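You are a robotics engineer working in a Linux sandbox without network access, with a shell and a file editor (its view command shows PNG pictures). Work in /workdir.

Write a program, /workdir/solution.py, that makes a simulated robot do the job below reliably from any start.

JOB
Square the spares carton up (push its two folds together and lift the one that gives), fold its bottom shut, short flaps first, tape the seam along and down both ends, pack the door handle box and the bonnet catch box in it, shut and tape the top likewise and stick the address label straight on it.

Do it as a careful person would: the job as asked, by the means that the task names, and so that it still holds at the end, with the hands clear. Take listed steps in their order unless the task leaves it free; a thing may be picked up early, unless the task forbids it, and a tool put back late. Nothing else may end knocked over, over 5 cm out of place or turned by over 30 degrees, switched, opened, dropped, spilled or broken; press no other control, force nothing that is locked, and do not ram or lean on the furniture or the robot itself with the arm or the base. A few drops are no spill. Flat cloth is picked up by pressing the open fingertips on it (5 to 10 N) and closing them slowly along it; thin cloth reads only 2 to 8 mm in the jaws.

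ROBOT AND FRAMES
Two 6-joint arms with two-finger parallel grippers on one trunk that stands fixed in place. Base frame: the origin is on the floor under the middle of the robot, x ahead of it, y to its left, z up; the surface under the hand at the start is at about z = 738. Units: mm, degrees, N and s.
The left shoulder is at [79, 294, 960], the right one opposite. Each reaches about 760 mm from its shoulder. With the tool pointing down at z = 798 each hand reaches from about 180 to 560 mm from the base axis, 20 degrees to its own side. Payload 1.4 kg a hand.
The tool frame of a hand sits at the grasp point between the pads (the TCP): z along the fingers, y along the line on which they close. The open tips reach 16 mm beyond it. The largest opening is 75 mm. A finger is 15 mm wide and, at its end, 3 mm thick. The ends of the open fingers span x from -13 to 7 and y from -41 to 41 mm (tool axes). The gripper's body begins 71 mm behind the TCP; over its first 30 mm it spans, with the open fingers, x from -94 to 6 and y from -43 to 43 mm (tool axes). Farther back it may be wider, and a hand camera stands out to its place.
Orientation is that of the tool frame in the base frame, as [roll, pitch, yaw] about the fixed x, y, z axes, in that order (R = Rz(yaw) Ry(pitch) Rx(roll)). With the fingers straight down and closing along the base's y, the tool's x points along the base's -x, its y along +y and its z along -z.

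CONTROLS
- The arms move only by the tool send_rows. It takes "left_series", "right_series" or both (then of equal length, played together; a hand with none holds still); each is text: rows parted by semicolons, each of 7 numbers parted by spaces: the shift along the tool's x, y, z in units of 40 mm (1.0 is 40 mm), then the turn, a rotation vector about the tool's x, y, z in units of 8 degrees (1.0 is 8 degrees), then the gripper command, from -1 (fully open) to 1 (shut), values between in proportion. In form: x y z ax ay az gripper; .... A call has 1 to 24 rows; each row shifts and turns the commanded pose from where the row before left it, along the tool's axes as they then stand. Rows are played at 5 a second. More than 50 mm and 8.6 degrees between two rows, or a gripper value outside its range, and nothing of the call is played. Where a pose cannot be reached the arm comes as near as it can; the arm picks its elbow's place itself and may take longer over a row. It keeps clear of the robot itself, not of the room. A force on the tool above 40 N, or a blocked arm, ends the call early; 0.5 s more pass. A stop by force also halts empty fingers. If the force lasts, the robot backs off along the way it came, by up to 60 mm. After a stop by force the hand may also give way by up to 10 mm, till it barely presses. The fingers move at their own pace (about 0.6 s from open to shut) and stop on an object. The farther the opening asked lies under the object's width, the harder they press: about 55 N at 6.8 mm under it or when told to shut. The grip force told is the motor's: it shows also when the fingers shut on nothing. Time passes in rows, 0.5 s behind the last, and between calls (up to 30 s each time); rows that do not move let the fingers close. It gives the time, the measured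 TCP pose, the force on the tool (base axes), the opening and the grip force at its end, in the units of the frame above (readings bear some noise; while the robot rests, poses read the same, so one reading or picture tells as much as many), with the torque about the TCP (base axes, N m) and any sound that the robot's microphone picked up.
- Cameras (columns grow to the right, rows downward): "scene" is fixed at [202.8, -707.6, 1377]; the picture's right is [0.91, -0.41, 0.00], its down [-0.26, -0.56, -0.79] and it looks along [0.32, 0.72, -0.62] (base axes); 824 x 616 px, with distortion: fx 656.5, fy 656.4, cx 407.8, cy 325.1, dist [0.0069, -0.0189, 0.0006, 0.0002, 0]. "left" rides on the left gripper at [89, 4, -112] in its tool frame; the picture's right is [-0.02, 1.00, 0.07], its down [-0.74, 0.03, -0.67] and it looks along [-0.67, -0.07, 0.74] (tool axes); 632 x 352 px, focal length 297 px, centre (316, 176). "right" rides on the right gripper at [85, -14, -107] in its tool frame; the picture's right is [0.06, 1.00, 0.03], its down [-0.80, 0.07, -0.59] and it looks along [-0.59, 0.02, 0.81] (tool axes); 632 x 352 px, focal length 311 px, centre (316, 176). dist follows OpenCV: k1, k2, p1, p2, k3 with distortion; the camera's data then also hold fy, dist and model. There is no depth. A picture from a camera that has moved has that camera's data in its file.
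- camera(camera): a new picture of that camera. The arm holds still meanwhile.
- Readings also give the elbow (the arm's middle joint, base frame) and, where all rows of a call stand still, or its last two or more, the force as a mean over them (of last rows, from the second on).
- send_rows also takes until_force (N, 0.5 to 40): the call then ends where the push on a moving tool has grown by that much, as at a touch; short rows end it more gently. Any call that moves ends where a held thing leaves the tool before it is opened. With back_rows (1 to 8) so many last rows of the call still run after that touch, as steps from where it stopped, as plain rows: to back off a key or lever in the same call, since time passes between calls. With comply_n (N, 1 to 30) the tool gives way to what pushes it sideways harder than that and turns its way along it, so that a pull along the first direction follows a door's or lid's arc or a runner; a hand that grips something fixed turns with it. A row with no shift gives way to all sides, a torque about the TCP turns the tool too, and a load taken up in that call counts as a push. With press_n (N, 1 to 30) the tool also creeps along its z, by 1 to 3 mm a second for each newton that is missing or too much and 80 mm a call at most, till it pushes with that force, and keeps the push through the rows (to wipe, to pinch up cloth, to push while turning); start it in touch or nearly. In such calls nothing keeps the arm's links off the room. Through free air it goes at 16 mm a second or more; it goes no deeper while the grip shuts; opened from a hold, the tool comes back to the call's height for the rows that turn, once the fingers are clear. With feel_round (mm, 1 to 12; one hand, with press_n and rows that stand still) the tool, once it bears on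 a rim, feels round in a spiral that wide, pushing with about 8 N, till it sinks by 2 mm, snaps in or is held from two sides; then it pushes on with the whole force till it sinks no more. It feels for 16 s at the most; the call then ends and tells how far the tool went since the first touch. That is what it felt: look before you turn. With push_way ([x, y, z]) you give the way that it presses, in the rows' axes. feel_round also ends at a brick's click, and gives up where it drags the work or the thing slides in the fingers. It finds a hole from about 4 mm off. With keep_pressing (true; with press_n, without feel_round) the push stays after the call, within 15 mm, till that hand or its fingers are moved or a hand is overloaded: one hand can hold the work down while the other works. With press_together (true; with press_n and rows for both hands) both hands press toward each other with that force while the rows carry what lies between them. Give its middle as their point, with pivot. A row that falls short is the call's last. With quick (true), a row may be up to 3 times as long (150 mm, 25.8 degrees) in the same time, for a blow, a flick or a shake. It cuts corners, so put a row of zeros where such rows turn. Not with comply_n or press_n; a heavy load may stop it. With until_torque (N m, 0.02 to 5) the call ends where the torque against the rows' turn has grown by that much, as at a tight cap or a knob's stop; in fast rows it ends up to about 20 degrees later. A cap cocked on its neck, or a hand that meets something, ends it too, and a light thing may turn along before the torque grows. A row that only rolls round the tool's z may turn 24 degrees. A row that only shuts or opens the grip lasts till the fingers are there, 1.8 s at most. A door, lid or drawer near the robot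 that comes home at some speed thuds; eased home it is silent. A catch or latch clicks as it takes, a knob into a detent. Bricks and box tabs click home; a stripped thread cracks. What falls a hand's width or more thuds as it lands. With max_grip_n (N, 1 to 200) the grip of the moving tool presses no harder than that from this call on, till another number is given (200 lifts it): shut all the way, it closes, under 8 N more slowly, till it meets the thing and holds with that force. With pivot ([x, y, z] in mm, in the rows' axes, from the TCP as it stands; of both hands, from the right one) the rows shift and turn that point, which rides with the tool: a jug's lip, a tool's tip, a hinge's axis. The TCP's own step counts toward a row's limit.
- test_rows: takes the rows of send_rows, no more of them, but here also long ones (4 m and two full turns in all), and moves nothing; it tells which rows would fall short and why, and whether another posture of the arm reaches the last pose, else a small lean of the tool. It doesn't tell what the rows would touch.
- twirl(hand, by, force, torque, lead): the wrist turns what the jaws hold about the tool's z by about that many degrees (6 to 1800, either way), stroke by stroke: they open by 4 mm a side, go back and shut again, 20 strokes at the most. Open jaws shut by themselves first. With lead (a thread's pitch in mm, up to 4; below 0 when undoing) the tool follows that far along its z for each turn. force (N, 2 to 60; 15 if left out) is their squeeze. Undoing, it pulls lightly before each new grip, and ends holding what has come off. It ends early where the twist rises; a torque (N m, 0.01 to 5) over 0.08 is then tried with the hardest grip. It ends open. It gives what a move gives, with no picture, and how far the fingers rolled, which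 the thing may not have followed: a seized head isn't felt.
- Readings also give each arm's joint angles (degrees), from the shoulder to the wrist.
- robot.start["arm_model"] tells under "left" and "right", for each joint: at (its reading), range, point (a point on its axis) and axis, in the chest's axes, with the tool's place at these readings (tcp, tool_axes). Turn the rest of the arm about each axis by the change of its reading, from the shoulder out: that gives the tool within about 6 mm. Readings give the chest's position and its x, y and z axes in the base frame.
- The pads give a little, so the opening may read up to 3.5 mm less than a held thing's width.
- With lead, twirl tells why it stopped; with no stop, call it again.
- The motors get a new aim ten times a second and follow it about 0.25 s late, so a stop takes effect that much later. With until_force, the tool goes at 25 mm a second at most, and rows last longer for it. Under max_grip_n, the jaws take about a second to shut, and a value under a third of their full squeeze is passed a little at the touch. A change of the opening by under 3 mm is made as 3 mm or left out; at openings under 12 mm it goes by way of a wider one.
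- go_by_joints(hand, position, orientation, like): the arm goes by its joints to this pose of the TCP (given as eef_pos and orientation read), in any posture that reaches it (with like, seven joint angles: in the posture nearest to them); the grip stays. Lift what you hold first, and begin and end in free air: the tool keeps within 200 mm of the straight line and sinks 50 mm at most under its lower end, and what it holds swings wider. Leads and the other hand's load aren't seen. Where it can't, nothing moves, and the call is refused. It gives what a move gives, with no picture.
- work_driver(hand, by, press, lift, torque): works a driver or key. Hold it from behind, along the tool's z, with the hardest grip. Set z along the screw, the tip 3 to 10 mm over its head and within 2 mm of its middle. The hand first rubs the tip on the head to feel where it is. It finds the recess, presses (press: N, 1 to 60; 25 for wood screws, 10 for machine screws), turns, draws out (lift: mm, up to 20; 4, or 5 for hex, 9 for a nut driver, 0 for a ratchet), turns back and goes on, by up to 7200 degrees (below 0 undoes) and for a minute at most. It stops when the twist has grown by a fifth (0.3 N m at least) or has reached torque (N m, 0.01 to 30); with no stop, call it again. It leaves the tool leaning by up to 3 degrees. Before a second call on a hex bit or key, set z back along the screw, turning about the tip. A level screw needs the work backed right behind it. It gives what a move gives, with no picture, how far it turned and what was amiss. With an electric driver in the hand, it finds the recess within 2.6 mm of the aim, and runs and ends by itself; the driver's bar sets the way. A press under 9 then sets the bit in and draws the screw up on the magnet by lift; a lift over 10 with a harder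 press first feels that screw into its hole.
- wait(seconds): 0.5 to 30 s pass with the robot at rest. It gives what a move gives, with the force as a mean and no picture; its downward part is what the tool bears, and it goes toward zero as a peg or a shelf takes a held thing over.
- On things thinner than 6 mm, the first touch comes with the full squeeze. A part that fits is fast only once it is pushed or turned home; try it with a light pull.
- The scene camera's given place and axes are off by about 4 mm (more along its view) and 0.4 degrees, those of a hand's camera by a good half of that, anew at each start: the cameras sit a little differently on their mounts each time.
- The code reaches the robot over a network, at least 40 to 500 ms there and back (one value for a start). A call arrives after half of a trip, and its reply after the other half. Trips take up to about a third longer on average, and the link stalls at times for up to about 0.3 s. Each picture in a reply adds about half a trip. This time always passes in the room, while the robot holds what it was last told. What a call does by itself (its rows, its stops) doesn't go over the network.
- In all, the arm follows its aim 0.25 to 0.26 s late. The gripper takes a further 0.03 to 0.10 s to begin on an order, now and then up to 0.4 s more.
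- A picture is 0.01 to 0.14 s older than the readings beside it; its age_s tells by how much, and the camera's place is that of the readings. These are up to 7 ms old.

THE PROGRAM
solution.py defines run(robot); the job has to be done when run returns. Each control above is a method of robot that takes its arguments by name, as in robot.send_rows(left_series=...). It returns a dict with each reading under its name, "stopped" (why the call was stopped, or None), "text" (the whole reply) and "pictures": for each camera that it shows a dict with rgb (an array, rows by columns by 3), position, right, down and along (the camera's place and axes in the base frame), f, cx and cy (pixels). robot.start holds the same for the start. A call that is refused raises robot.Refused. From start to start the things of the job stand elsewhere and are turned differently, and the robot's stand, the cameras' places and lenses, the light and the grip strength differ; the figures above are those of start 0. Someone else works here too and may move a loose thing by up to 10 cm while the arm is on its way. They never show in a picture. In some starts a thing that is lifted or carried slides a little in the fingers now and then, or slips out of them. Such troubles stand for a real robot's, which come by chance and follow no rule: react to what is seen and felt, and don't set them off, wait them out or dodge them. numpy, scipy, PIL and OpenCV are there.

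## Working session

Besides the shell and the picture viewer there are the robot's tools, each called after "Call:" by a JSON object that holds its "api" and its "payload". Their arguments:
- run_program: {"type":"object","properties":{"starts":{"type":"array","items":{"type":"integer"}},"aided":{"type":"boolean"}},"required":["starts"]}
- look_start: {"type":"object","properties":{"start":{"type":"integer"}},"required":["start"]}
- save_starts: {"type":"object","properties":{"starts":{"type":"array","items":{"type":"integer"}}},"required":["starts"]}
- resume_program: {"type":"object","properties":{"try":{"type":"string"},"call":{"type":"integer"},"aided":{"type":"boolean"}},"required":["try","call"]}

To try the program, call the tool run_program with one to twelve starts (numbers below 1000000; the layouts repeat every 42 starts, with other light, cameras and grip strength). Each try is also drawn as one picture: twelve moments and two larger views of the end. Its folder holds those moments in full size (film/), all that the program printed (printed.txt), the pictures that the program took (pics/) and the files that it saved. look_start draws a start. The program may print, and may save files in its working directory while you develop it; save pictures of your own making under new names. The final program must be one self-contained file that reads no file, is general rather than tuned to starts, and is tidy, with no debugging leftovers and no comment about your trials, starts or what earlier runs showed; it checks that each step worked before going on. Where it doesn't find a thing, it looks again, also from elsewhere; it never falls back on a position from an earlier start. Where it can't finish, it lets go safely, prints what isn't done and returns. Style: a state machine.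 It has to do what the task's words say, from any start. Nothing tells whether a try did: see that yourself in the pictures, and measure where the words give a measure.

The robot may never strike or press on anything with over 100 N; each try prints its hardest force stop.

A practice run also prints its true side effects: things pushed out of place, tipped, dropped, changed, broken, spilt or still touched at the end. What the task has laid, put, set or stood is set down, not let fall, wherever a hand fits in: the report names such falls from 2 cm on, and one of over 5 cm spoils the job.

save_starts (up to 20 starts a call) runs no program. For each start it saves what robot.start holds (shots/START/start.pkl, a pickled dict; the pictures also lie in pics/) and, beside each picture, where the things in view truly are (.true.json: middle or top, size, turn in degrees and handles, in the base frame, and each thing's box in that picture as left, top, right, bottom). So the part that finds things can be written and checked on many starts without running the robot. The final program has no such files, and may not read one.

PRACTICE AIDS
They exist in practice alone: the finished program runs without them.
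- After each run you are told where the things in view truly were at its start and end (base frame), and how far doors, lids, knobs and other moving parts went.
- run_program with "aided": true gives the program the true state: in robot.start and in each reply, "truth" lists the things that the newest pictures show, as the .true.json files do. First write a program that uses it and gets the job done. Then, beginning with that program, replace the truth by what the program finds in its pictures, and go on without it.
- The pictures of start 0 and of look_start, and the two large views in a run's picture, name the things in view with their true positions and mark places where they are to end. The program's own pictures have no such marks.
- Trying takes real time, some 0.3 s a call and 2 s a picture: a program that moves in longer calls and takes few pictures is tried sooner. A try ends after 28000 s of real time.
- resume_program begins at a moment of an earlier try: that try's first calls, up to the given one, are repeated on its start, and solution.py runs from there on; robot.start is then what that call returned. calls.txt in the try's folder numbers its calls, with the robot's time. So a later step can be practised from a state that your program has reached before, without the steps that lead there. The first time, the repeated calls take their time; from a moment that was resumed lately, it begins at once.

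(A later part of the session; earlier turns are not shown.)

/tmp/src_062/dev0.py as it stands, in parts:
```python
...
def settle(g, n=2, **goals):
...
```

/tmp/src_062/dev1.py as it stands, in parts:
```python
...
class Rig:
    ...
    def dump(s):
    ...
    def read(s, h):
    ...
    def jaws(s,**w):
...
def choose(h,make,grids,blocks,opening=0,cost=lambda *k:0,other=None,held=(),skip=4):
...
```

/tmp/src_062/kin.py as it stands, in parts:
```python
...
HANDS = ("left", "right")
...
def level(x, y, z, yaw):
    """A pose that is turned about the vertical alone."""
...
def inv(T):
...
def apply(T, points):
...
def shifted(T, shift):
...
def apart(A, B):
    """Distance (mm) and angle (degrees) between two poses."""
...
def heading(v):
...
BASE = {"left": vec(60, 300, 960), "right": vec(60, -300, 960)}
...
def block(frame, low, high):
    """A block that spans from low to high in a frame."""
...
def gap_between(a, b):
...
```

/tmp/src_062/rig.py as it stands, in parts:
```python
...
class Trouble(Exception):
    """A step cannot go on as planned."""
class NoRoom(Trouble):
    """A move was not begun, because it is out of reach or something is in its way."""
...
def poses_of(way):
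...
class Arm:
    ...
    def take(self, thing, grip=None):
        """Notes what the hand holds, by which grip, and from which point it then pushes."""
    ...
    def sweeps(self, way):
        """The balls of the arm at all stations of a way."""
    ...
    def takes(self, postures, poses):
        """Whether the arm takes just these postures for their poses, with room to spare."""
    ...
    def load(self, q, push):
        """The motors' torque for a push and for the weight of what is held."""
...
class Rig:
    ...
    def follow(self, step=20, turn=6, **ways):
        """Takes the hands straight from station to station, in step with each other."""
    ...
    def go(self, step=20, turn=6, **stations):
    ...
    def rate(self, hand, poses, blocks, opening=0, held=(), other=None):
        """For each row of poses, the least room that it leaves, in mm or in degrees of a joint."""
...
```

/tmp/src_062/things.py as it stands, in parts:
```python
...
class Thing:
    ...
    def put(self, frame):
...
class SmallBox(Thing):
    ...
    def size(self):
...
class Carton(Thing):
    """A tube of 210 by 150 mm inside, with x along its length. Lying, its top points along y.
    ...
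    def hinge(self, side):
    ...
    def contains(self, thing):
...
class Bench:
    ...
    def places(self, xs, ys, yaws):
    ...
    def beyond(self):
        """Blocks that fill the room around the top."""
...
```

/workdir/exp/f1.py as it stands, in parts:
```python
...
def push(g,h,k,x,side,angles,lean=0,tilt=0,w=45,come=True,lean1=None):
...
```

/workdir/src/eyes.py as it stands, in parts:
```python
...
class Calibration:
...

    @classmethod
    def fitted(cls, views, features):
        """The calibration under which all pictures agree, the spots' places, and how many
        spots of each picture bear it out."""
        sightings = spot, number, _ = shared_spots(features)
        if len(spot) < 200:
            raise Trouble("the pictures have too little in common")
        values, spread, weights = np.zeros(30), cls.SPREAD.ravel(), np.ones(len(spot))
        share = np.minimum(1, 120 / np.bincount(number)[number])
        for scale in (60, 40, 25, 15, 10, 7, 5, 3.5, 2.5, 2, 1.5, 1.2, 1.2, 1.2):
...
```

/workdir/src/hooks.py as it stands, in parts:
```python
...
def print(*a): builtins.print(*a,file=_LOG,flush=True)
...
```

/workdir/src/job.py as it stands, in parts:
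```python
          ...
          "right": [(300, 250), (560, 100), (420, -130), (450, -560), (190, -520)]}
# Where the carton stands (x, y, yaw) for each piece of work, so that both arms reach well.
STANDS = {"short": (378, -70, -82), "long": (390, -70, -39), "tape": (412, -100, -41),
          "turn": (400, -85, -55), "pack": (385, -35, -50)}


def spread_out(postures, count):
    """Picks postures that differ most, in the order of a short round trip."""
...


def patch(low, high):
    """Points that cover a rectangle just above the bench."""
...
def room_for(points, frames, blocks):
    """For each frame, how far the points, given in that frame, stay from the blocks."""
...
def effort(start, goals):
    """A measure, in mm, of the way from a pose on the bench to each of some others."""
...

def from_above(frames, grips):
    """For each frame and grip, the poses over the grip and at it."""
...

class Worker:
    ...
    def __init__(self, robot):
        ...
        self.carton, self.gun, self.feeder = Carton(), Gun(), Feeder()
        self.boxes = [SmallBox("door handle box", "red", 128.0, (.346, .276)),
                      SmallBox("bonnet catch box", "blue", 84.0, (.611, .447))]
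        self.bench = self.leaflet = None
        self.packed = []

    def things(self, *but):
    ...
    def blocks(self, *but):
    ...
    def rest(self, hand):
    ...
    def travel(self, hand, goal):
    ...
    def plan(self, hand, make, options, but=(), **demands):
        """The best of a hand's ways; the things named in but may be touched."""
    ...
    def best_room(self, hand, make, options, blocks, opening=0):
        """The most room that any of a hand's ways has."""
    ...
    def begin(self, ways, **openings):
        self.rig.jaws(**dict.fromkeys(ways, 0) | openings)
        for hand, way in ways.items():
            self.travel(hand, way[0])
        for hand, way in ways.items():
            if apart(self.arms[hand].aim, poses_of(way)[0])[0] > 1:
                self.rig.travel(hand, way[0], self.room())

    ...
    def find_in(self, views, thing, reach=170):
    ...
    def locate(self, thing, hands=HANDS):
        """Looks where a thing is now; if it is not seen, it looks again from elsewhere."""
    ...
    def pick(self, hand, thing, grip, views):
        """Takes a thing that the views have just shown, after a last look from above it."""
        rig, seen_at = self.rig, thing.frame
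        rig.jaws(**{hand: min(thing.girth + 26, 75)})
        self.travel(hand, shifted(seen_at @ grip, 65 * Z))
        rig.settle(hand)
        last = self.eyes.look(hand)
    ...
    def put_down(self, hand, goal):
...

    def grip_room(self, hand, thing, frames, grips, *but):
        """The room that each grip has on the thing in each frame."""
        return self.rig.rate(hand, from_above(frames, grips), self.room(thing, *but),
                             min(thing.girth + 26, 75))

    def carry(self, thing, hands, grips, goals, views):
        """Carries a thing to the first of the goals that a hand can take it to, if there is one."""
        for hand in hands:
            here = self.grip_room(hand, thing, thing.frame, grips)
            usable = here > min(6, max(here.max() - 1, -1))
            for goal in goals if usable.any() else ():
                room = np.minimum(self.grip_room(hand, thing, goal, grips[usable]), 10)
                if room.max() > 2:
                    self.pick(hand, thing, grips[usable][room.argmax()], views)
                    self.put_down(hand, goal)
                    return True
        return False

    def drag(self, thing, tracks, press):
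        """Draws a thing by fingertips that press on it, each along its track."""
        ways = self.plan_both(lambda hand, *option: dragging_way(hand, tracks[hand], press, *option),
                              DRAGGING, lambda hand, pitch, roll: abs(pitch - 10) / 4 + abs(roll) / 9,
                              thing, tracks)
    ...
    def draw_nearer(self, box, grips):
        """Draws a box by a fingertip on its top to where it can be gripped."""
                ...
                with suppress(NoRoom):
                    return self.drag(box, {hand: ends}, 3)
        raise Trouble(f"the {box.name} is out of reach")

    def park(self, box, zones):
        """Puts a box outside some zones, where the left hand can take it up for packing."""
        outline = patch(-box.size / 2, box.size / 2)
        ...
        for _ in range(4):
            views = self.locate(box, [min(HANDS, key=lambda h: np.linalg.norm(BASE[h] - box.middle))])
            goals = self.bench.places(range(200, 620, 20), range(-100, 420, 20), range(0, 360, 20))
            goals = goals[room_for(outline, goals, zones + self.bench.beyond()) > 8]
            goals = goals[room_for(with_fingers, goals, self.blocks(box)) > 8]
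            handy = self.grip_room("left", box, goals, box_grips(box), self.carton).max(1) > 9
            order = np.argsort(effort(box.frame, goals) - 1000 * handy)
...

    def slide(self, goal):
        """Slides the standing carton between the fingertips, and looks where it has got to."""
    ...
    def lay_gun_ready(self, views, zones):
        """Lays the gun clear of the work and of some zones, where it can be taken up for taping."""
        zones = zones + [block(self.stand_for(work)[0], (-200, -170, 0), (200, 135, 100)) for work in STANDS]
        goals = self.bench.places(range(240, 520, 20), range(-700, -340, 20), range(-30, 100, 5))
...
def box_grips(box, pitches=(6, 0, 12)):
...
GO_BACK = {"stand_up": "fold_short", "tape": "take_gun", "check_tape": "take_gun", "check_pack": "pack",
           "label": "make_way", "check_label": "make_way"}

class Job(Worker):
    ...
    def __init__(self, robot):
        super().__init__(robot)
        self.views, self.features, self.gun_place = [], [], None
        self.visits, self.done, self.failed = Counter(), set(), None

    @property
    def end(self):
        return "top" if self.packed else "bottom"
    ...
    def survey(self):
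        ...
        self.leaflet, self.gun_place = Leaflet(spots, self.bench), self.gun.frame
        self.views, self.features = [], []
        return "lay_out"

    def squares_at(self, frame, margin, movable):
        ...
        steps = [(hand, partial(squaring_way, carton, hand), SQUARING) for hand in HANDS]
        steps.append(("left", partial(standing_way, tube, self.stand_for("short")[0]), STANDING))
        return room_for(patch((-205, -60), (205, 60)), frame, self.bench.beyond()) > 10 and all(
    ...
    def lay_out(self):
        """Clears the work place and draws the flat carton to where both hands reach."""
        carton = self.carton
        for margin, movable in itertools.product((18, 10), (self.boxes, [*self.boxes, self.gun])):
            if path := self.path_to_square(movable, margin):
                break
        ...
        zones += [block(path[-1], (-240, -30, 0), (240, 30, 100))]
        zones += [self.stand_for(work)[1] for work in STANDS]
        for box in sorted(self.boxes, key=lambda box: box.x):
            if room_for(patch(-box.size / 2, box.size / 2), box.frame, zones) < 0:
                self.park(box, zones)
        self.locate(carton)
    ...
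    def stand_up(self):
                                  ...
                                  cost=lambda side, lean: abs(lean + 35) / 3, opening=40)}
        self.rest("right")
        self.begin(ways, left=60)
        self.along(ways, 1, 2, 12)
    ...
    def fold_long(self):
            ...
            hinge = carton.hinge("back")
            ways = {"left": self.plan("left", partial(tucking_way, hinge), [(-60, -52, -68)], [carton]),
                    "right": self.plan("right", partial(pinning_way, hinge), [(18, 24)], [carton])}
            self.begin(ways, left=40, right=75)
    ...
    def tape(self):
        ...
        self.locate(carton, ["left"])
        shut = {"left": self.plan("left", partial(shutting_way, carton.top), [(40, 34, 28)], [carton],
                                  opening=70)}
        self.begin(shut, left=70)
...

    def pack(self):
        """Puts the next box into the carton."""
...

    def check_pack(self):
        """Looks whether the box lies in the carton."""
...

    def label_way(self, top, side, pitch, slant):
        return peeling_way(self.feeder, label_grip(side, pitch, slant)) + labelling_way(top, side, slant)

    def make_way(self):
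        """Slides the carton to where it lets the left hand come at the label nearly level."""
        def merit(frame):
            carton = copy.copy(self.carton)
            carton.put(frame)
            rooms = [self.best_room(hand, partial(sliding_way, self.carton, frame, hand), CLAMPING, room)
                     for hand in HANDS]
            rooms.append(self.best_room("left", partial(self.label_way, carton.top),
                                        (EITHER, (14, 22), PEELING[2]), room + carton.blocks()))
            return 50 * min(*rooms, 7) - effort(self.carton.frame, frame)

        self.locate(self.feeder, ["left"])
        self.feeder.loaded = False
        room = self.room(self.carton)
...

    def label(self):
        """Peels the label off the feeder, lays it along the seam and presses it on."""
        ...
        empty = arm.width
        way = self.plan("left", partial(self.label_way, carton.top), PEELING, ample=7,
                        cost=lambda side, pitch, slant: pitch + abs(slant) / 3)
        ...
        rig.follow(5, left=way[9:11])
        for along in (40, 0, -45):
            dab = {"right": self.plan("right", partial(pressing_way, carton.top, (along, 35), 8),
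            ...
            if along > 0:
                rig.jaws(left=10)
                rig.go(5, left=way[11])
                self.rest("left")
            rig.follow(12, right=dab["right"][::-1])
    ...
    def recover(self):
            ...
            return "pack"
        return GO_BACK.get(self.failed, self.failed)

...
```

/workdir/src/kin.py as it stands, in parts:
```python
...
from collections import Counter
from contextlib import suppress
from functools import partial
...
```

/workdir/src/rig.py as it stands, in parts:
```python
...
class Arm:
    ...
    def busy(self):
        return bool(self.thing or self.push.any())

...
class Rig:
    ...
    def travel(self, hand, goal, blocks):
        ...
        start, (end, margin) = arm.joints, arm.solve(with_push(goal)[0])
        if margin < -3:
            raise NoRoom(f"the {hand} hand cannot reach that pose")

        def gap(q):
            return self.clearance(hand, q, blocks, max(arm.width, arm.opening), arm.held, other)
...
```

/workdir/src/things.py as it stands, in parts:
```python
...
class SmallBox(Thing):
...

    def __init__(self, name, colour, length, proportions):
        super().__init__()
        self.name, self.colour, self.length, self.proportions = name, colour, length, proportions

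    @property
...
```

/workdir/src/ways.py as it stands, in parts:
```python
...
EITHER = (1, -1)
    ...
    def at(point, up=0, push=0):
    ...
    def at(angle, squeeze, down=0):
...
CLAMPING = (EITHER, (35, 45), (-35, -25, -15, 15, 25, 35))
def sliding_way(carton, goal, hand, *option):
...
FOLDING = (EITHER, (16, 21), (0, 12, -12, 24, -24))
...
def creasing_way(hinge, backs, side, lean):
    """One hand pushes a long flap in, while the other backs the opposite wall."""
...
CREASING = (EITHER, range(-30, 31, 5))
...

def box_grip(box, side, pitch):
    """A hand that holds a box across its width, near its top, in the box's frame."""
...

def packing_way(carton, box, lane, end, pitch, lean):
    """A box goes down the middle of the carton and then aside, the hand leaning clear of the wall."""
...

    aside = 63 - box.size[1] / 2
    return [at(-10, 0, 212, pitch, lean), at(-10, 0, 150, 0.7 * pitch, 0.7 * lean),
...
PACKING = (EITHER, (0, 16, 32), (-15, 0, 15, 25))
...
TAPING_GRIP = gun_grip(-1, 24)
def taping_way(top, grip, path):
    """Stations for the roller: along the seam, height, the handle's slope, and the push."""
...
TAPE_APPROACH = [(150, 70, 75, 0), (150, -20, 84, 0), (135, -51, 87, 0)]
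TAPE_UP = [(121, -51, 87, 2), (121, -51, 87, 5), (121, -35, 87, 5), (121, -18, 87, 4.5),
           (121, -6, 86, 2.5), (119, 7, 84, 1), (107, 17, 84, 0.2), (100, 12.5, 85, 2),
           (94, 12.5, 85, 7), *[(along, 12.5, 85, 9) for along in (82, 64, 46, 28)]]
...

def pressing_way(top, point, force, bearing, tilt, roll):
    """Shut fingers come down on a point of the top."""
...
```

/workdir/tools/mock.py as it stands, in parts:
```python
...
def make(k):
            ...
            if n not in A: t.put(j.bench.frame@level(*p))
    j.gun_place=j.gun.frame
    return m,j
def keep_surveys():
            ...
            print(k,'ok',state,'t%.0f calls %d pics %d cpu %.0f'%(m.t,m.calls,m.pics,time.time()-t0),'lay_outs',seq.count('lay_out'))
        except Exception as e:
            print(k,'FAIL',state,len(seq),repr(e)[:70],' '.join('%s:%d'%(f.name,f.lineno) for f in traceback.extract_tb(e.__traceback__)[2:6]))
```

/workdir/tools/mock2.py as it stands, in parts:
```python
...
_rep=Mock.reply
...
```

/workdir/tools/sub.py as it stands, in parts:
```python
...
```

```bash
cd /workdir && python3 - <<'E'
exec(open('/workdir/tools/sub.py').read())
sub('rig','''        if margin < -3:
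            raise NoRoom(f"the {hand} hand cannot reach that pose")

        def gap(q):''','''        if margin < -3 or gap_between(arm.sweeps([goal]), other) < 5:
            raise NoRoom(f"the {hand} hand cannot reach that pose")

        def gap(q):''')
sub('job','''        self.rig.jaws(**dict.fromkeys(ways, 0) | openings)
        for hand, way in ways.items():
''','''        self.rig.jaws(**dict.fromkeys(ways, 0) | openings)
        for hand in set(HANDS) - set(ways):
            if not self.arms[hand].busy:
                self.rest(hand)
        for hand, way in ways.items():
''')
sub('job','''        rig.jaws(**{hand: min(thing.girth + 26, 75)})
        self.travel(hand, shifted(seen_at @ grip, 65 * Z))
''','''        self.begin({hand: [shifted(seen_at @ grip, 65 * Z)]}, **{hand: min(thing.girth + 26, 75)})
''')
sub('job','''        self.rest("right")
        self.begin(ways, left=60)''','''        self.begin(ways, left=60)''')
sub('job','''    def park(self, box, zones):
        """Puts a box outside some zones, where the left hand can take it up for packing."""''','''    def park(self, box, zones, packer):
        """Puts a box outside some zones, where the hand that is to pack it can take it up."""''')
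sub('job','''            views = self.locate(box, [min(HANDS, key=lambda h: np.linalg.norm(BASE[h] - box.middle))])
''','''            views = self.locate(box, [nearer_hand(box)])
''')
sub('job','''self.grip_room("left", box, goals, box_grips(box), self.carton).max(1) > 9''','''self.grip_room(packer, box, goals, box_grips(box)).max(1) > 9''')
sub('job','''def grip_room(self, hand, thing, frames, grips, *but):''','''def grip_room(self, hand, thing, frames, grips):''')
sub('job','''self.room(thing, *but),
                             min(''','''self.room(thing), min(''')
sub('job','self.park(box, zones)','self.park(box, zones, "left")')
sub('job','''def from_above(''','''def nearer_hand(thing):
    return min(HANDS, key=lambda hand: np.linalg.norm(BASE[hand] - thing.middle))


def from_above(''')
between('job','    def pack(self','    def check_pack','''    def free_stands(self, xs, ys, yaws):
        """Those of some places to which the carton can be slid, the nearest first."""
        carton, room = self.carton, self.room(self.carton)
        frames = self.bench.places(xs, ys, yaws)
        frames = frames[(room_for(patch((-120, -90), (120, 90)), frames, self.blocks(carton)) > 0)
                        & (room_for(patch((-85, -55), (85, 55)), frames, self.bench.beyond()) > 0)]
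        return [frame for frame in sorted(frames, key=partial(effort, carton.frame)) if all(
            self.best_room(hand, partial(sliding_way, carton, frame, hand), CLAMPING, room) > 7
            for hand in HANDS)]

    @contextmanager
    def carton_at(self, frame):
        """For planning, takes the carton to stand elsewhere."""
        true_frame = self.carton.frame
        self.carton.put(frame)
        yield
        self.carton.put(true_frame)

    def pack(self):
        """Puts the next box into the carton; either may have to be moved for that."""
        def merit(frame, hand):
            with self.carton_at(frame):
                room = min(self.grip_room(hand, box, box.frame, grips).max(), 9)
                if room > 2:
                    room = min(room, self.best_room(hand, make, PACKING, self.room(carton), box.girth) - 5)
            return room

        carton, rig, box = self.carton, self.rig, self.boxes[len(self.packed)]
        views, grips = self.locate(box, [nearer_hand(box)]), box_grips(box)
        if carton.contains(box):
            return "check_pack"
        make = partial(packing_way, carton, box, EITHER[len(self.packed)])
        hand = max(HANDS, key=partial(merit, carton.frame))
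        if merit(carton.frame, hand) <= 2:
            frames = self.free_stands(range(350, 441, 30), range(-230, 11, 40), (-50, -75)) + [carton.frame]
            frame, hand = max(itertools.product(frames, HANDS), key=lambda choice: merit(*choice))
            if merit(frame, hand) > 4:
                self.slide(frame)
            else:
                self.slide(min(frames, key=lambda frame: round(frame[1, 3])))
                self.park(box, [block(carton.frame, (-160, -90, 0), (160, 90, 100))], "right")
            return "pack"
        arm = self.arms[hand]
        way = self.plan(hand, make, PACKING, [carton], opening=box.girth,
                        cost=lambda end, pitch, lean: (pitch + abs(lean)) / 3)
        self.pick(hand, box, grips[np.minimum(self.grip_room(hand, box, box.frame, grips), 7).argmax()], views)
        self.travel(hand, way[0])
        rig.settle(hand)
        rig.follow(10, 5, **{hand: way[1:]})
        box.put(way[-1] @ inv(arm.grip))
        arm.take(None)
        rig.jaws(**{hand: arm.width + 10})
        rig.follow(12, 5, **{hand: way[::-1]})
        return "check_pack"

''')
between('job','    def make_way(self','    def label(self','''    def make_way(self):
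        """Slides the carton to where it lets the left hand come at the label nearly level."""
        def merit(frame):
            with self.carton_at(frame):
                return min(7, self.best_room("left", self.label_way, (EITHER, (14, 22), PEELING[2]), self.room()))

        self.locate(self.feeder, ["left"])
        frames = self.free_stands((380, 410, 440), range(-230, -100, 40), (-75, -58, -41))
        self.feeder.loaded = False
        self.slide(max([self.carton.frame, *frames], key=merit))
        return "label"

''')
sub('job','''    def label_way(self, top, side, pitch, slant):
        return peeling_way(self.feeder, label_grip(side, pitch, slant)) + labelling_way(top, side, slant)
''','''    def label_way(self, side, pitch, slant):
        return (peeling_way(self.feeder, label_grip(side, pitch, slant))
                + labelling_way(self.carton.top, side, slant))
''')
sub('job','partial(self.label_way, carton.top), PEELING','self.label_way, PEELING')
sub('job','''"turn": (400, -85, -55), "pack": (385, -35, -50)}''','''"turn": (400, -85, -55)}''')
sub('kin','from contextlib import suppress','from contextlib import contextmanager, suppress')
E
grep -n "busy" src/*.py; (python3 tools/mock.py 1,12,0,3,5,13 > /tmp/m1 & python3 tools/mock.py 4,15,16,18,21,22 >/tmp/m2; wait); cat /tmp/m1 /tmp/m2
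```

```text
src/job.py:90:            if self.arms[other_hand(hand)].busy:
src/job.py:116:            if not self.arms[hand].busy:
src/rig.py:74:    def busy(self):
1 FAIL fold_long 6 NoRoom('the left hand has no room for that') fold_long:573 crease:291 plan_both:108 plan:97
12 FAIL pack 12 Trouble('the door handle box is out of reach') pack:723 park:254 draw_nearer:238
0 ok None t1138 calls 527 pics 92 cpu 33 lay_outs 1
3 FAIL pack 15 Trouble('the bonnet catch box could not be moved') pack:723 park:255
5 ok None t1220 calls 576 pics 103 cpu 53 lay_outs 2
13 ok None t1223 calls 576 pics 103 cpu 33 lay_outs 2
4 ok None t1259 calls 595 pics 111 cpu 42 lay_outs 3
15 ok None t1269 calls 583 pics 103 cpu 34 lay_outs 2
16 FAIL pack 16 Trouble('the bonnet catch box could not be moved') pack:723 park:255
18 ok None t1307 calls 613 pics 109 cpu 38 lay_outs 2
21 FAIL lay_out 1 Trouble('the door handle box could not be moved') lay_out:473 park:255
22 FAIL lay_out 1 Trouble('the door handle box could not be moved') lay_out:473 park:255
```

```bash
cd /workdir && python3 - <<'E'
exec(open('/workdir/tools/sub.py').read())
sub('/workdir/tools/mock.py',"""        except Exception as e:
""","""        except Exception as e:
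            exec(open('/workdir/tools/plan.py').read()); cv2.imwrite('/tmp/fail%d.png'%k,cv2.putText(plan_view(j,S=.3),str(k),(5,20),0,.7,(0,0,0))); m.job=None; j.rig.robot=None; pickle.dump(j,open('/tmp/fail%d.pkl'%k,'wb'))
""")
E
cat > f.sh <<'E'
python3 - "$@" <<'P'
import cv2,sys,numpy as np
I=[cv2.imread('/tmp/fail%s.png'%k)[30:,20:-40] for k in sys.argv[1:]]; n=min(3,len(I)); I+=[I[0]*0]*(-len(I)%n)
for i,k in zip(I,sys.argv[1:]): cv2.putText(i,k,(5,20),0,.7,(0,0,0))
cv2.imwrite('/workdir/v/a.png',np.vstack([np.hstack(I[i:i+n]) for i in range(0,len(I),n)]))
P
E
(python3 tools/mock.py 1,12,3 > /tmp/m1 & python3 tools/mock.py 16,21,22 >/tmp/m2; wait); sh f.sh 1 12 3 16 21 22
```

```text
(no output)
```

View /workdir/v/a.png

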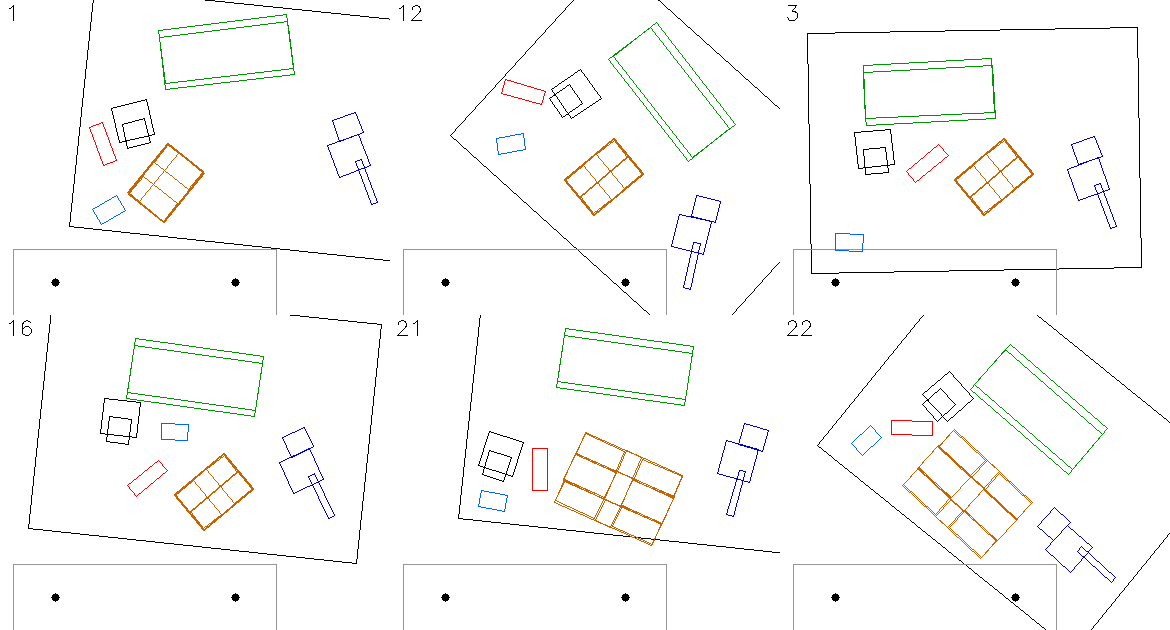

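```bash
cd /workdir && cat > /tmp/a.py <<'E'
exec(open('/workdir/tools/snap.py').read())
J=job('062_start12',17); blocks=J.bench.blocks()[:1]; c=J.carton; c.skew=90
for a in J.arms.values(): a.offsets=np.zeros(6)
def ops(work):
    if work=='short': return [(h,partial(folding_way,c.hinge(h)),FOLDING) for h in HANDS]
    if work=='long': return [('left',partial(tucking_way,c.hinge('back')),[(-60,-52,-68)]),('right',partial(pinning_way,c.hinge('back')),[(18,24)])]+[(h,lambda *o,s=s:creasing_way(c.hinge(s),0,*o)[::2]+creasing_way(c.hinge(s),1,*o)[:1],CREASING) for h,s in zip(HANDS,('back','front'))]
    if work=='tape': return [('right',lambda:taping_way(c.top,TAPING_GRIP,TAPE_APPROACH+TAPE_UP+TAPE_ALONG+TAPE_DOWN+TAPE_CUT+TAPE_LEAVE),()),('left',partial(shutting_way,c.top),[(40,34,28)])]
    if work=='turn': return [(h,partial(turning_way,c,h),(EITHER,(35,45),(-35,-25,25,35))) for h in HANDS]
ys=(-30,-70,-110,-150,-190,-230,-270)
print(ys)
for work,yaws in (('short',range(-105,-70,6)),('long',range(-75,-20,6)),('tape',range(-60,-5,6)),('turn',range(-95,-40,10))):
    for x in (350,380,410,440,470):
        out=[]
        for y in ys:
            R=[]
            for yaw in yaws:
                r=99
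                for c.lower in (0,90) if work!='turn' else (0,):
                    c.put(J.bench.at(x,y,yaw))
                    for o in ops(work)+[(h,partial(sliding_way,c,c.frame,h),CLAMPING) for h in HANDS]:
                        if r>max(R,default=(-99,))[0]: r=min(r,J.best_room(*o,blocks))
                R.append((r,yaw))
            out.append('%3d@%4d'%max(R))
        print(work,x,*out)
E
time python3 /tmp/a.py
```

```text
(-30, -70, -110, -150, -190, -230, -270)
short 350  36@ -87  34@ -87  32@ -93  27@ -87  25@ -93  11@ -75 -20@ -75
short 380  35@ -93  33@ -87  32@ -87  29@ -87  22@ -81  -8@ -75 -34@ -75
short 410  32@ -87  31@ -87  29@ -87  24@ -87   9@ -75 -19@ -75 -49@ -75
short 440  28@ -87  28@ -87  24@ -87  18@ -75  -8@ -75 -36@ -75 -65@ -75
short 470  23@ -87  22@ -87  14@ -81  -1@ -75 -27@ -75 -54@ -75 -83@ -75
long 350  19@ -51  25@ -51  25@ -51  13@ -51  13@ -45   7@ -39  -1@ -39
long 380  24@ -45  24@ -45  24@ -45  15@ -45   6@ -33   2@ -39  -9@ -33
long 410  21@ -39  19@ -39  12@ -39   4@ -39   0@ -33  -8@ -33 -24@ -33
long 440   2@ -39   0@ -39  -8@ -39  -1@ -33  -9@ -33 -23@ -33 -33@ -33
long 470 -19@ -33 -15@ -33  -8@ -33 -14@ -33 -24@ -33 -38@ -33 -42@ -39
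tape 350   0@ -54  12@ -60  15@ -60   9@ -60   9@ -60   9@ -60   7@ -60
tape 380  16@ -54  19@ -60  19@ -60  19@ -60  20@ -60  20@ -60  -8@ -54
tape 410  23@ -54  24@ -48  25@ -54  25@ -54  23@ -60  12@ -54 -16@ -60
tape 440  30@ -48  30@ -48  28@ -54  26@ -54  23@ -60  -1@ -54 -30@ -54
tape 470  23@ -54  31@ -54  28@ -54  29@ -60   9@ -54 -16@ -54 -44@ -54
turn 350  45@ -65  45@ -65  42@ -65  42@ -75  40@ -65  32@ -65  31@ -75
turn 380  43@ -65  45@ -65  42@ -65  40@ -65  40@ -65  39@ -75  28@ -75
turn 410  43@ -55  43@ -65  42@ -65  46@ -85  46@ -85  45@ -95  43@ -95
turn 440  43@ -55  44@ -85  49@ -85  48@ -85  46@ -85  47@ -95  44@ -95
turn 470  47@ -85  51@ -85  50@ -85  48@ -85  50@ -95  48@ -95  45@ -95
real	1m33.140s
user	1m33.237s
sys	0m0.044s
```

```bash
cd /workdir && python3 - <<'E'
exec(open('/workdir/tools/sub.py').read())
between('job','# Where the carton stands (x, y, yaw)','def spread_out','''# Where the carton best stands (x, y, yaw) for each piece of work, and the ground that it then takes.
STANDS = {"short": (378, -70, -84), "long": (385, -70, -41), "tape": (412, -100, -41), "turn": (400, -85, -55)}
GROUND = dict.fromkeys(STANDS, ((-122, -92, 0), (122, 92, 100))) | {"turn": ((-118, -170, 0), (118, 135, 100))}


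''')
sub('job','''def nearer_hand(''','''def first_good(choices, merit, enough):
    """The first choice whose merit is enough, or else the best one."""
    merits = []
    for choice in choices:
        merits.append(merit(choice))
        if merits[-1] >= enough:
            break
    return choices[np.argmax(merits)]


def nearer_hand(''')
between('job','    def carry(self','    def drag(self','''    def carry(self, thing, hands, grips, goals, views):
        """Carries a thing to the first of the goals that a hand can take it to, if there is one."""
        choices = []
        for hand in hands if len(goals) else ():
            here = self.grip_room(hand, thing, thing.frame, grips)
            usable = grips[here > min(6, max(here.max() - 1, -1))]
            if len(usable):
                rooms = np.minimum(self.grip_room(hand, thing, np.array(goals), usable), 10)
                choices += [(first, hand, usable[rooms[first].argmax()])
                            for first in np.flatnonzero(rooms.max(1) > 2)[:1]]
        if choices:
            first, hand, grip = min(choices)
            self.pick(hand, thing, grip, views)
            self.put_down(hand, goals[first])
        return bool(choices)

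''')
between('job','    def park(self','    def slide(self','''    def park(self, box, zones, packer):
        """Puts a box outside some zones, if it can be where the hand that is to pack it can take it."""
        outline = patch(-box.size / 2, box.size / 2)
        with_fingers = patch(-box.size / 2 - 20 * Y, box.size / 2 + 20 * Y)
        grips = box_grips(box, (0, 15, 30, 45))
        goals = self.bench.places(range(200, 620, 20), range(-200, 420, 20), range(0, 360, 20))
        goals = goals[room_for(outline, goals, zones + self.bench.beyond()) > 8]
        goals = goals[room_for(with_fingers, goals, self.blocks(box)) > 8]
        handy = self.grip_room(packer, box, goals, box_grips(box)).max(1) > 12
        for _ in range(4):
            views = self.locate(box, [nearer_hand(box)])
            if self.carry(box, HANDS, grips, goals[np.argsort(effort(box.frame, goals) - 1000 * handy)], views):
                return
            self.draw_nearer(box, grips)
        raise Trouble(f"the {box.name} could not be moved")

    def stand_for(self, work, movable=()):
        """Where the carton is to stand for some work; it keeps to the right of things yet to be moved."""
        def room(frame):
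            inside = apply(inv(self.bench.frame), frame[:3, 3])[0] - 88
            ground = 9 + min(inside, room_for(patch(*GROUND[work]), frame, self.blocks(self.carton, *movable)))
            return ground if ground < -5 else min(ground, *[
                self.best_room(*move, self.room(self.carton, *movable))
                for lower in (0, 90) for move in moves_of(work, Carton.standing(frame, lower))])

        x, y, yaw = STANDS[work]
        liked = self.bench.at(x, y - 60 * bool(movable), yaw)
        frames = sorted(self.bench.places(range(x - 15, x + 61, 15), range(y - 120, y + 21, 20),
                                          (yaw, yaw - 8, yaw + 8)), key=partial(effort, liked))
        if not self.carton.lying and np.all(np.array(apart(liked, self.carton.frame)) < (45, 9)):
            frames.insert(0, self.carton.frame)
        return first_good(frames, room, 9)

''')
sub('job','''        zones = zones + [block(self.stand_for(work)[0], (-200, -170, 0), (200, 135, 100)) for work in STANDS]''','''        zones = zones + [block(frame, (-200, -170, 0), (200, 135, 100)) for frame in self.stands.values()]''')
sub('job','''        self.packed = []
''','''        self.packed, self.stands = [], {}
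''')
sub('job','partial(standing_way, tube, self.stand_for("short")[0])','partial(standing_way, tube, self.stands["short"])')
sub('job','''        carton = self.carton
        for margin, movable in''','''        carton = self.carton
        self.stands = self.stands or {work: self.stand_for(work, [*self.boxes, self.gun]) for work in STANDS}
        for margin, movable in''')
sub('job','zones += [self.stand_for(work)[1] for work in STANDS]','zones += [block(frame, *GROUND[work]) for work, frame in self.stands.items()]')
s=open('src/job.py').read()
import re
s=re.sub(r'self\.stand_for\(("\w+")\)\[0\]',r'self.stand_for(\1)',s); open('src/job.py','w').write(s)
sub('things','''    @property
    def tube(self):''','''    @classmethod
    def standing(cls, frame, lower):
        carton = cls()
        carton.lying, carton.skew, carton.lower = False, 90.0, lower
        carton.put(frame)
        return carton

    @property
    def tube(self):''')
sub('ways','''def box_grip(''','''TUCKING, PINNING = [(-60, -52, -68)], [(18, 24)]


def box_grip(''')
sub('ways','''def pressing_way(''','''SHUTTING = [(40, 34, 28)]


def pressing_way(''')
sub('job','[(-60, -52, -68)]','TUCKING'); sub('job','[(18, 24)]','PINNING')
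sub('job','''[(40, 34, 28)], [carton],
                                  opening=70)}''','SHUTTING, [carton], opening=70)}')
open('src/ways.py','a').write('''

def moves_of(work, carton):
    """The hand, the way and its options for each move of a piece of work on the standing carton."""
    back, front = carton.hinge("back"), carton.hinge("front")
    moves = {"short": [(hand, partial(folding_way, carton.hinge(hand)), FOLDING) for hand in HANDS],
             "long": [("left", partial(tucking_way, back), TUCKING), ("right", partial(pinning_way, back), PINNING)]
             + [(hand, partial(creasing_way, hinge, backs), CREASING)
                for hand, hinge in zip(HANDS, (back, front)) for backs in (False, True)],
             "tape": [("left", partial(shutting_way, carton.top), SHUTTING),
                      ("right", partial(taping_way, carton.top, TAPING_GRIP, TAPE_APPROACH + TAPE_ALONG + TAPE_DOWN + TAPE_CUT), ())],
             "turn": [(hand, partial(turning_way, carton, hand), CLAMPING) for hand in HANDS]}
    return moves[work] + [(hand, partial(sliding_way, carton, carton.frame, hand), CLAMPING) for hand in HANDS]
''')
between('job','    def pack(self','    def label_way','''    def room_to_pack(self, frame, hand):
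        """The room that a hand has to take the next box and pack it, with the carton in a frame."""
        box = self.waiting[0]
        with self.carton_at(frame):
            room = self.grip_room(hand, box, box.frame, box_grips(box)).max()
            if room < 2:
                return room
            return min(room, self.best_room(hand, partial(packing_way, self.carton, box), PACKING,
                                            self.room(self.carton), box.girth) - 5)

    def arrange(self):
        """Slides the carton to where a hand can pack the next box, or else moves the box too."""
        carton = self.carton
        frames = self.free_stands(range(350, 441, 30), range(-230, 11, 40), (-50, -75)) + [carton.frame]
        choice = first_good(list(itertools.product(frames, HANDS)), lambda choice: self.room_to_pack(*choice), 10)
        if self.room_to_pack(*choice) > 5 and effort(carton.frame, choice[0]) > 20:
            self.slide(choice[0])
            return "pack"
        self.slide(min(frames, key=lambda frame: max(frame[1, 3], -215)))
        try:
            self.park(self.waiting[0], [block(carton.frame, (-160, -90, 0), (160, 90, 100))], "right")
        except NoRoom:
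            self.waiting.reverse()
        return "pack"

    def pack(self):
        """Puts the next box into the carton."""
        carton, rig, box = self.carton, self.rig, self.waiting[0]
        views, grips = self.locate(box, [nearer_hand(box)]), box_grips(box)
        if carton.contains(box):
            return "check_pack"
        hand = max(HANDS, key=partial(self.room_to_pack, carton.frame))
        if self.room_to_pack(carton.frame, hand) < 2:
            return "arrange"
        way = self.plan(hand, partial(packing_way, carton, box), PACKING, [carton], opening=box.girth,
                        cost=lambda end, pitch, lean: (pitch + abs(lean)) / 3)
        self.pick(hand, box, first_good(grips, lambda grip: self.grip_room(hand, box, box.frame, grip[None])[0], 7), views)
        self.travel(hand, way[0])
        rig.settle(hand)
        rig.follow(10, 5, **{hand: way[1:]})
        box.put(way[-1] @ inv(self.arms[hand].grip))
        self.arms[hand].take(None)
        rig.jaws(**{hand: self.arms[hand].width + 10})
        rig.follow(12, 5, **{hand: way[::-1]})
        return "check_pack"

    def check_pack(self):
        """Looks whether the box lies in the carton."""
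        carton, box = self.carton, self.waiting[0]
        carton.sure = 0.45
        if not self.find_in(self.locate(carton)[:-1], box) or not carton.contains(box):
            raise Trouble(f"the {box.name} is not seen in the carton")
        self.packed.append(self.waiting.pop(0))
        self.done.add(f"pack the {box.name}")
        return "pack" if self.waiting else "fold_short"

''')
sub('job','''        self.packed, self.stands = [], {}
''','''        self.waiting, self.packed, self.stands = list(self.boxes), [], {}
''')
sub('job','raise Trouble(f"the {box.name} is out of reach")','raise NoRoom(f"the {box.name} is out of reach")')
sub('job','''128.0, (.346, .276))''','''128.0, (.346, .276), 1)''')
sub('job','''84.0, (.611, .447))''','''84.0, (.611, .447), -1)''')
sub('things','''    def __init__(self, name, colour, length, proportions):
        super().__init__()
        self.name, self.colour, self.length, self.proportions = name, colour, length, proportions
''','''    def __init__(self, name, colour, length, proportions, lane):
        super().__init__()
        self.name, self.colour, self.length, self.proportions = name, colour, length, proportions
        self.lane = lane                    # the side of the carton on which it is packed
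''')
sub('ways','def packing_way(carton, box, lane, end, pitch, lean):','def packing_way(carton, box, end, pitch, lean):')
sub('ways','    aside = 63 - box.size[1] / 2','    lane, aside = box.lane, 63 - box.size[1] / 2')
sub('job','''                return min(7, self.best_room("left", self.label_way, (EITHER, (14, 22), PEELING[2]), self.room()))''','''                return self.best_room("left", self.label_way, (EITHER, (14, 22), PEELING[2]), self.room())''')
sub('job','self.slide(max([self.carton.frame, *frames], key=merit))','self.slide(first_good([self.carton.frame, *frames], merit, 7))')
sub('/workdir/tools/mock.py',"    j.gun_place=j.gun.frame\n","    j.gun_place=j.gun.frame; j.waiting=list(j.boxes); j.boxes[0].lane=1; j.boxes[1].lane=-1\n")
E
grep -n "SmallBox(" tools/*.py | cut -c1-200
```

```text
tools/layouts.py:7:    for k,t,n,off in (('carton',Carton(),'spares carton',75),('gun',Gun(),'blue tape gun',0),('feeder',Feeder(),'label feeder',0),('leaflet',object.__new__(Leaflet),'leaflet',0),('d
```

```bash
cd /workdir && python3 - <<'E'
exec(open('/workdir/tools/sub.py').read())
import re
s=open('tools/layouts.py').read(); s=re.sub(r"(SmallBox\('door[^()]*\([^()]*\))\)",r"\1,1)",s); s=re.sub(r"(SmallBox\('bonn[^()]*\([^()]*\))\)",r"\1,-1)",s); open('tools/layouts.py','w').write(s); print(re.findall(r"SmallBox\(.{60}",s))
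sub('rig','return bool(self.thing or self.push.any())','return len(self.held) > 0 or self.push.any()')
between('job','    def label(self','        for along in (40, 0, -45):','''    def peel(self):
        """Peels the label off the feeder."""
        rig, arm = self.rig, self.arms["left"]
        rig.jaws(left=0)
        self.rest("right")
        self.locate(self.feeder, ["left"])
        empty = arm.width
        self.label_hold = rig.choose("left", self.label_way, PEELING, self.room(), ample=7,
                                     cost=lambda side, pitch, slant: pitch + abs(slant) / 3)
        way = self.label_way(*self.label_hold)
        self.begin({"left": way}, left=32)
        rig.go(8, left=way[1])
        rig.settle("left")
        rig.follow(4, left=way[2:4])
        rig.jaws(left=0)
        rig.follow(6, left=way[4:8])
        if arm.width < empty + 0.1:
            raise Trouble("the label is not in the jaws")
        arm.held = [(0, 0, 16, 5), (0, 0, 60, 45), (0, 0, 100, 45)]
        return "label"

    def label(self):
        """Lays the label along the seam and presses it on."""
        carton, rig, arm = self.carton, self.rig, self.arms["left"]
        way = self.label_way(*self.label_hold)
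        self.travel("left", way[8])
        arm.held = arm.held[:1]
        rig.settle("left")
        rig.follow(5, left=way[9:11])
''')
sub('job','''                rig.jaws(left=10)
                rig.go(5, left=way[11])''','''                rig.jaws(left=10)
                arm.take(None)
                rig.go(5, left=way[11])''')
sub('job','''merit, 7))
        return "label"''','''merit, 7))
        return "peel"''')
sub('job','''           "label": "make_way", "check_label": "make_way"}''','''           "arrange": "pack", "peel": "make_way", "label": "check_label", "check_label": "make_way"}''')
sub('job','''        return GO_BACK.get(self.failed, self.failed)''','''        return "label" if self.arms["left"].busy else GO_BACK.get(self.failed, self.failed)''')
sub('job','self.views, self.features, self.gun_place = [], [], None','self.views, self.features = [], []\n        self.gun_place = self.label_hold = None')
E
(python3 tools/mock.py 1,12,3 > /tmp/m1 2>&1 & python3 tools/mock.py 16,21,22 >/tmp/m2 2>&1; wait); cat /tmp/m1 /tmp/m2
```

```text
["SmallBox('door handle box','red',128,(.346,.276),1),'door handle box'", "SmallBox('bonnet catch box','blue',84,(.611,.447),-1),'bonnet catch b"]
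1 ok None t1199 calls 563 pics 99 cpu 38 lay_outs 2
12 FAIL arrange 13 Trouble('the door handle box could not be moved') arrange:740 park:267
3 FAIL arrange 17 Trouble('the bonnet catch box could not be moved') arrange:740 park:267
16 FAIL arrange 18 Trouble('the bonnet catch box could not be moved') arrange:740 park:267
21 ok None t1236 calls 589 pics 105 cpu 31 lay_outs 2
22 FAIL arrange 13 Trouble('the door handle box could not be moved') arrange:740 park:267
```

```bash
cd /workdir && cat > /tmp/a.py <<'E'
import sys; sys.argv=sys.argv[:1]
exec(open('/workdir/tools/mock.py').read())
for k in (12,3,16,22):
    J=pickle.load(open('/tmp/fail%d.pkl'%k,'rb')); box=J.waiting[0]; grips=box_grips(box,(0,15,30,45))
    print(k,box.name,box.frame[:3,3],round(box.yaw),'carton',J.carton.frame[:3,3],round(J.carton.yaw),[J.grip_room(h,box,box.frame,grips).round() for h in HANDS])
    outline = patch(-box.size / 2, box.size / 2)
    goals = J.bench.places(range(200, 620, 20), range(-200, 420, 20), range(0, 360, 20))
    goals = goals[room_for(outline, goals, [block(J.carton.frame, (-160, -90, 0), (160, 90, 100))] + J.bench.beyond()) > 8]
    print(len(goals),[(J.grip_room(h,box,goals,box_grips(box)).max(1)>t).sum() for h in HANDS for t in (9,12)])
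E
python3 /tmp/a.py
```

```text
12 door handle box [692.5  38.9 729.9] -106 carton [ 410. -230.  735.] -50 [array([-165., -156., -158., -163., -155., -173., -155., -187.]), array([-163., -224., -207., -179., -252., -135., -295.,  -92.])]
2068 [np.int64(540), np.int64(426), np.int64(302), np.int64(262)]
3 bonnet catch box [192.4 253.  729.9] 89 carton [ 410. -230.  733.] -50 [array([-30., -30., -30., -30., -10., -46., -26., -56.]), array([ -89.,  -49.,  -28.,  -66.,  -30., -124.,  -31., -176.])]
7836 [np.int64(2114), np.int64(1874), np.int64(1310), np.int64(1160)]
16 bonnet catch box [611. -99. 738.] -92 carton [ 410. -230.  738.] -50 [array([-182., -134., -147., -169., -112., -206.,  -79., -243.]), array([ -50.,  -82.,  -73.,  -59., -100.,  -37., -130.,  -18.])]
5396 [np.int64(2788), np.int64(2664), np.int64(946), np.int64(884)]
22 door handle box [623.  43. 748.] -91 carton [ 380. -230.  748.] -50 [array([-117.,  -82.,  -92., -107.,  -68., -135.,  -47., -166.]), array([-116., -162., -150., -128., -185.,  -95., -221.,  -64.])]
2910 [np.int64(936), np.int64(860), np.int64(518), np.int64(434)]
```

```bash
cd /workdir && python3 - <<'E'
exec(open('/workdir/tools/sub.py').read())
sub('job','''                    return self.drag(box, {hand: ends}, 3)''','''                    self.drag(box, {hand: ends}, 3)
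                    return box.put(goal)''')
E
(python3 tools/mock.py 12,3,4,5,8,9,11,14,15,17,18,19 > /tmp/m1 2>&1 & python3 tools/mock.py 16,22,23,25,26,27,28,30,31,32,33,35 >/tmp/m2 2>&1; wait); cat /tmp/m1 /tmp/m2
```

```text
12 ok None t1203 calls 576 pics 102 cpu 37 lay_outs 2
3 ok None t1260 calls 590 pics 105 cpu 43 lay_outs 2
4 ok None t1239 calls 596 pics 110 cpu 48 lay_outs 3
5 ok None t1203 calls 567 pics 105 cpu 62 lay_outs 2
8 ok None t1130 calls 524 pics 92 cpu 41 lay_outs 1
9 ok None t1181 calls 557 pics 102 cpu 45 lay_outs 2
11 ok None t1204 calls 571 pics 103 cpu 42 lay_outs 2
14 ok None t1148 calls 542 pics 99 cpu 40 lay_outs 2
15 ok None t1240 calls 577 pics 103 cpu 40 lay_outs 2
17 ok None t1221 calls 577 pics 104 cpu 44 lay_outs 2
18 FAIL lay_out 1 Trouble('there is no room to square the carton') lay_out:485
19 ok None t1142 calls 539 pics 98 cpu 46 lay_outs 2
16 ok None t1230 calls 587 pics 105 cpu 41 lay_outs 2
22 ok None t1221 calls 588 pics 104 cpu 41 lay_outs 2
23 FAIL arrange 18 NoRoom('the left hand finds no free way') arrange:737 slide:294 begin:129 travel:103
25 ok None t1246 calls 594 pics 106 cpu 41 lay_outs 2
26 ok None t1188 calls 564 pics 100 cpu 39 lay_outs 2
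27 ok None t1174 calls 554 pics 97 cpu 36 lay_outs 1
28 ok None t1172 calls 548 pics 99 cpu 37 lay_outs 2
30 ok None t1136 calls 541 pics 98 cpu 42 lay_outs 2
31 ok None t1139 calls 529 pics 92 cpu 36 lay_outs 1
32 ok None t1205 calls 562 pics 100 cpu 51 lay_outs 2
33 FAIL tape 9 NoRoom('the left hand has no room for that') tape:648 plan:107 choose:275
35 ok None t1202 calls 574 pics 104 cpu 40 lay_outs 2
```

```bash
cd /workdir && sh f.sh 18 23 33; cat > /tmp/a.py <<'E'
import sys; sys.argv=sys.argv[:1]
exec(open('/workdir/tools/mock.py').read())
P=lambda F:(*F[:2,3].round().tolist(),round(heading(F[:3,0])))
for k in (18,23,33):
    J=pickle.load(open('/tmp/fail%d.pkl'%k,'rb')); print(k,P(J.carton.frame),{w:P(f) for w,f in J.stands.items()})
    if k==23:
        for o in itertools.product(*CLAMPING):
            w=sliding_way(J.carton,J.carton.frame,'left',*o); r=J.rig.rate('left',np.array([poses_of(w)]),J.room(J.carton))
            if r>5: print(o,r,why(J,'left',w[0][0],J.room()))
        print([(a.joints.round(),a.width) for a in J.arms.values()])
    if k==33:
        print([J.best_room(*m,J.room(J.carton)) for m in moves_of('tape',J.carton)],J.best_room(*moves_of('tape',J.carton)[0],J.room(J.carton),70))
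        for s in shutting_way(J.carton.top,28): print(why(J,'left',s[0],J.room(J.carton),70))
E
python3 /tmp/a.py; sed -n 648p src/job.py
```

```text
18 (540.0, -262.0, -79) {'short': (408.0, -130.0, -84), 'long': (415.0, -130.0, -41), 'tape': (412.0, -160.0, -49), 'turn': (415.0, -145.0, -55)}
23 (440.0, -110.0, -50) {'short': (378.0, -130.0, -84), 'long': (385.0, -130.0, -41), 'tape': (412.0, -160.0, -49), 'turn': (400.0, -145.0, -55)}
        press = {"left": self.plan("left", partial(pressing_way, carton.top, (15, 15), 15), PRESSING,Traceback (most recent call last):
  File "/tmp/a.py", line 9, in <module>
    if r>5: print(o,r,why(J,'left',w[0][0],J.room()))
                      ^^^
NameError: name 'why' is not defined
```

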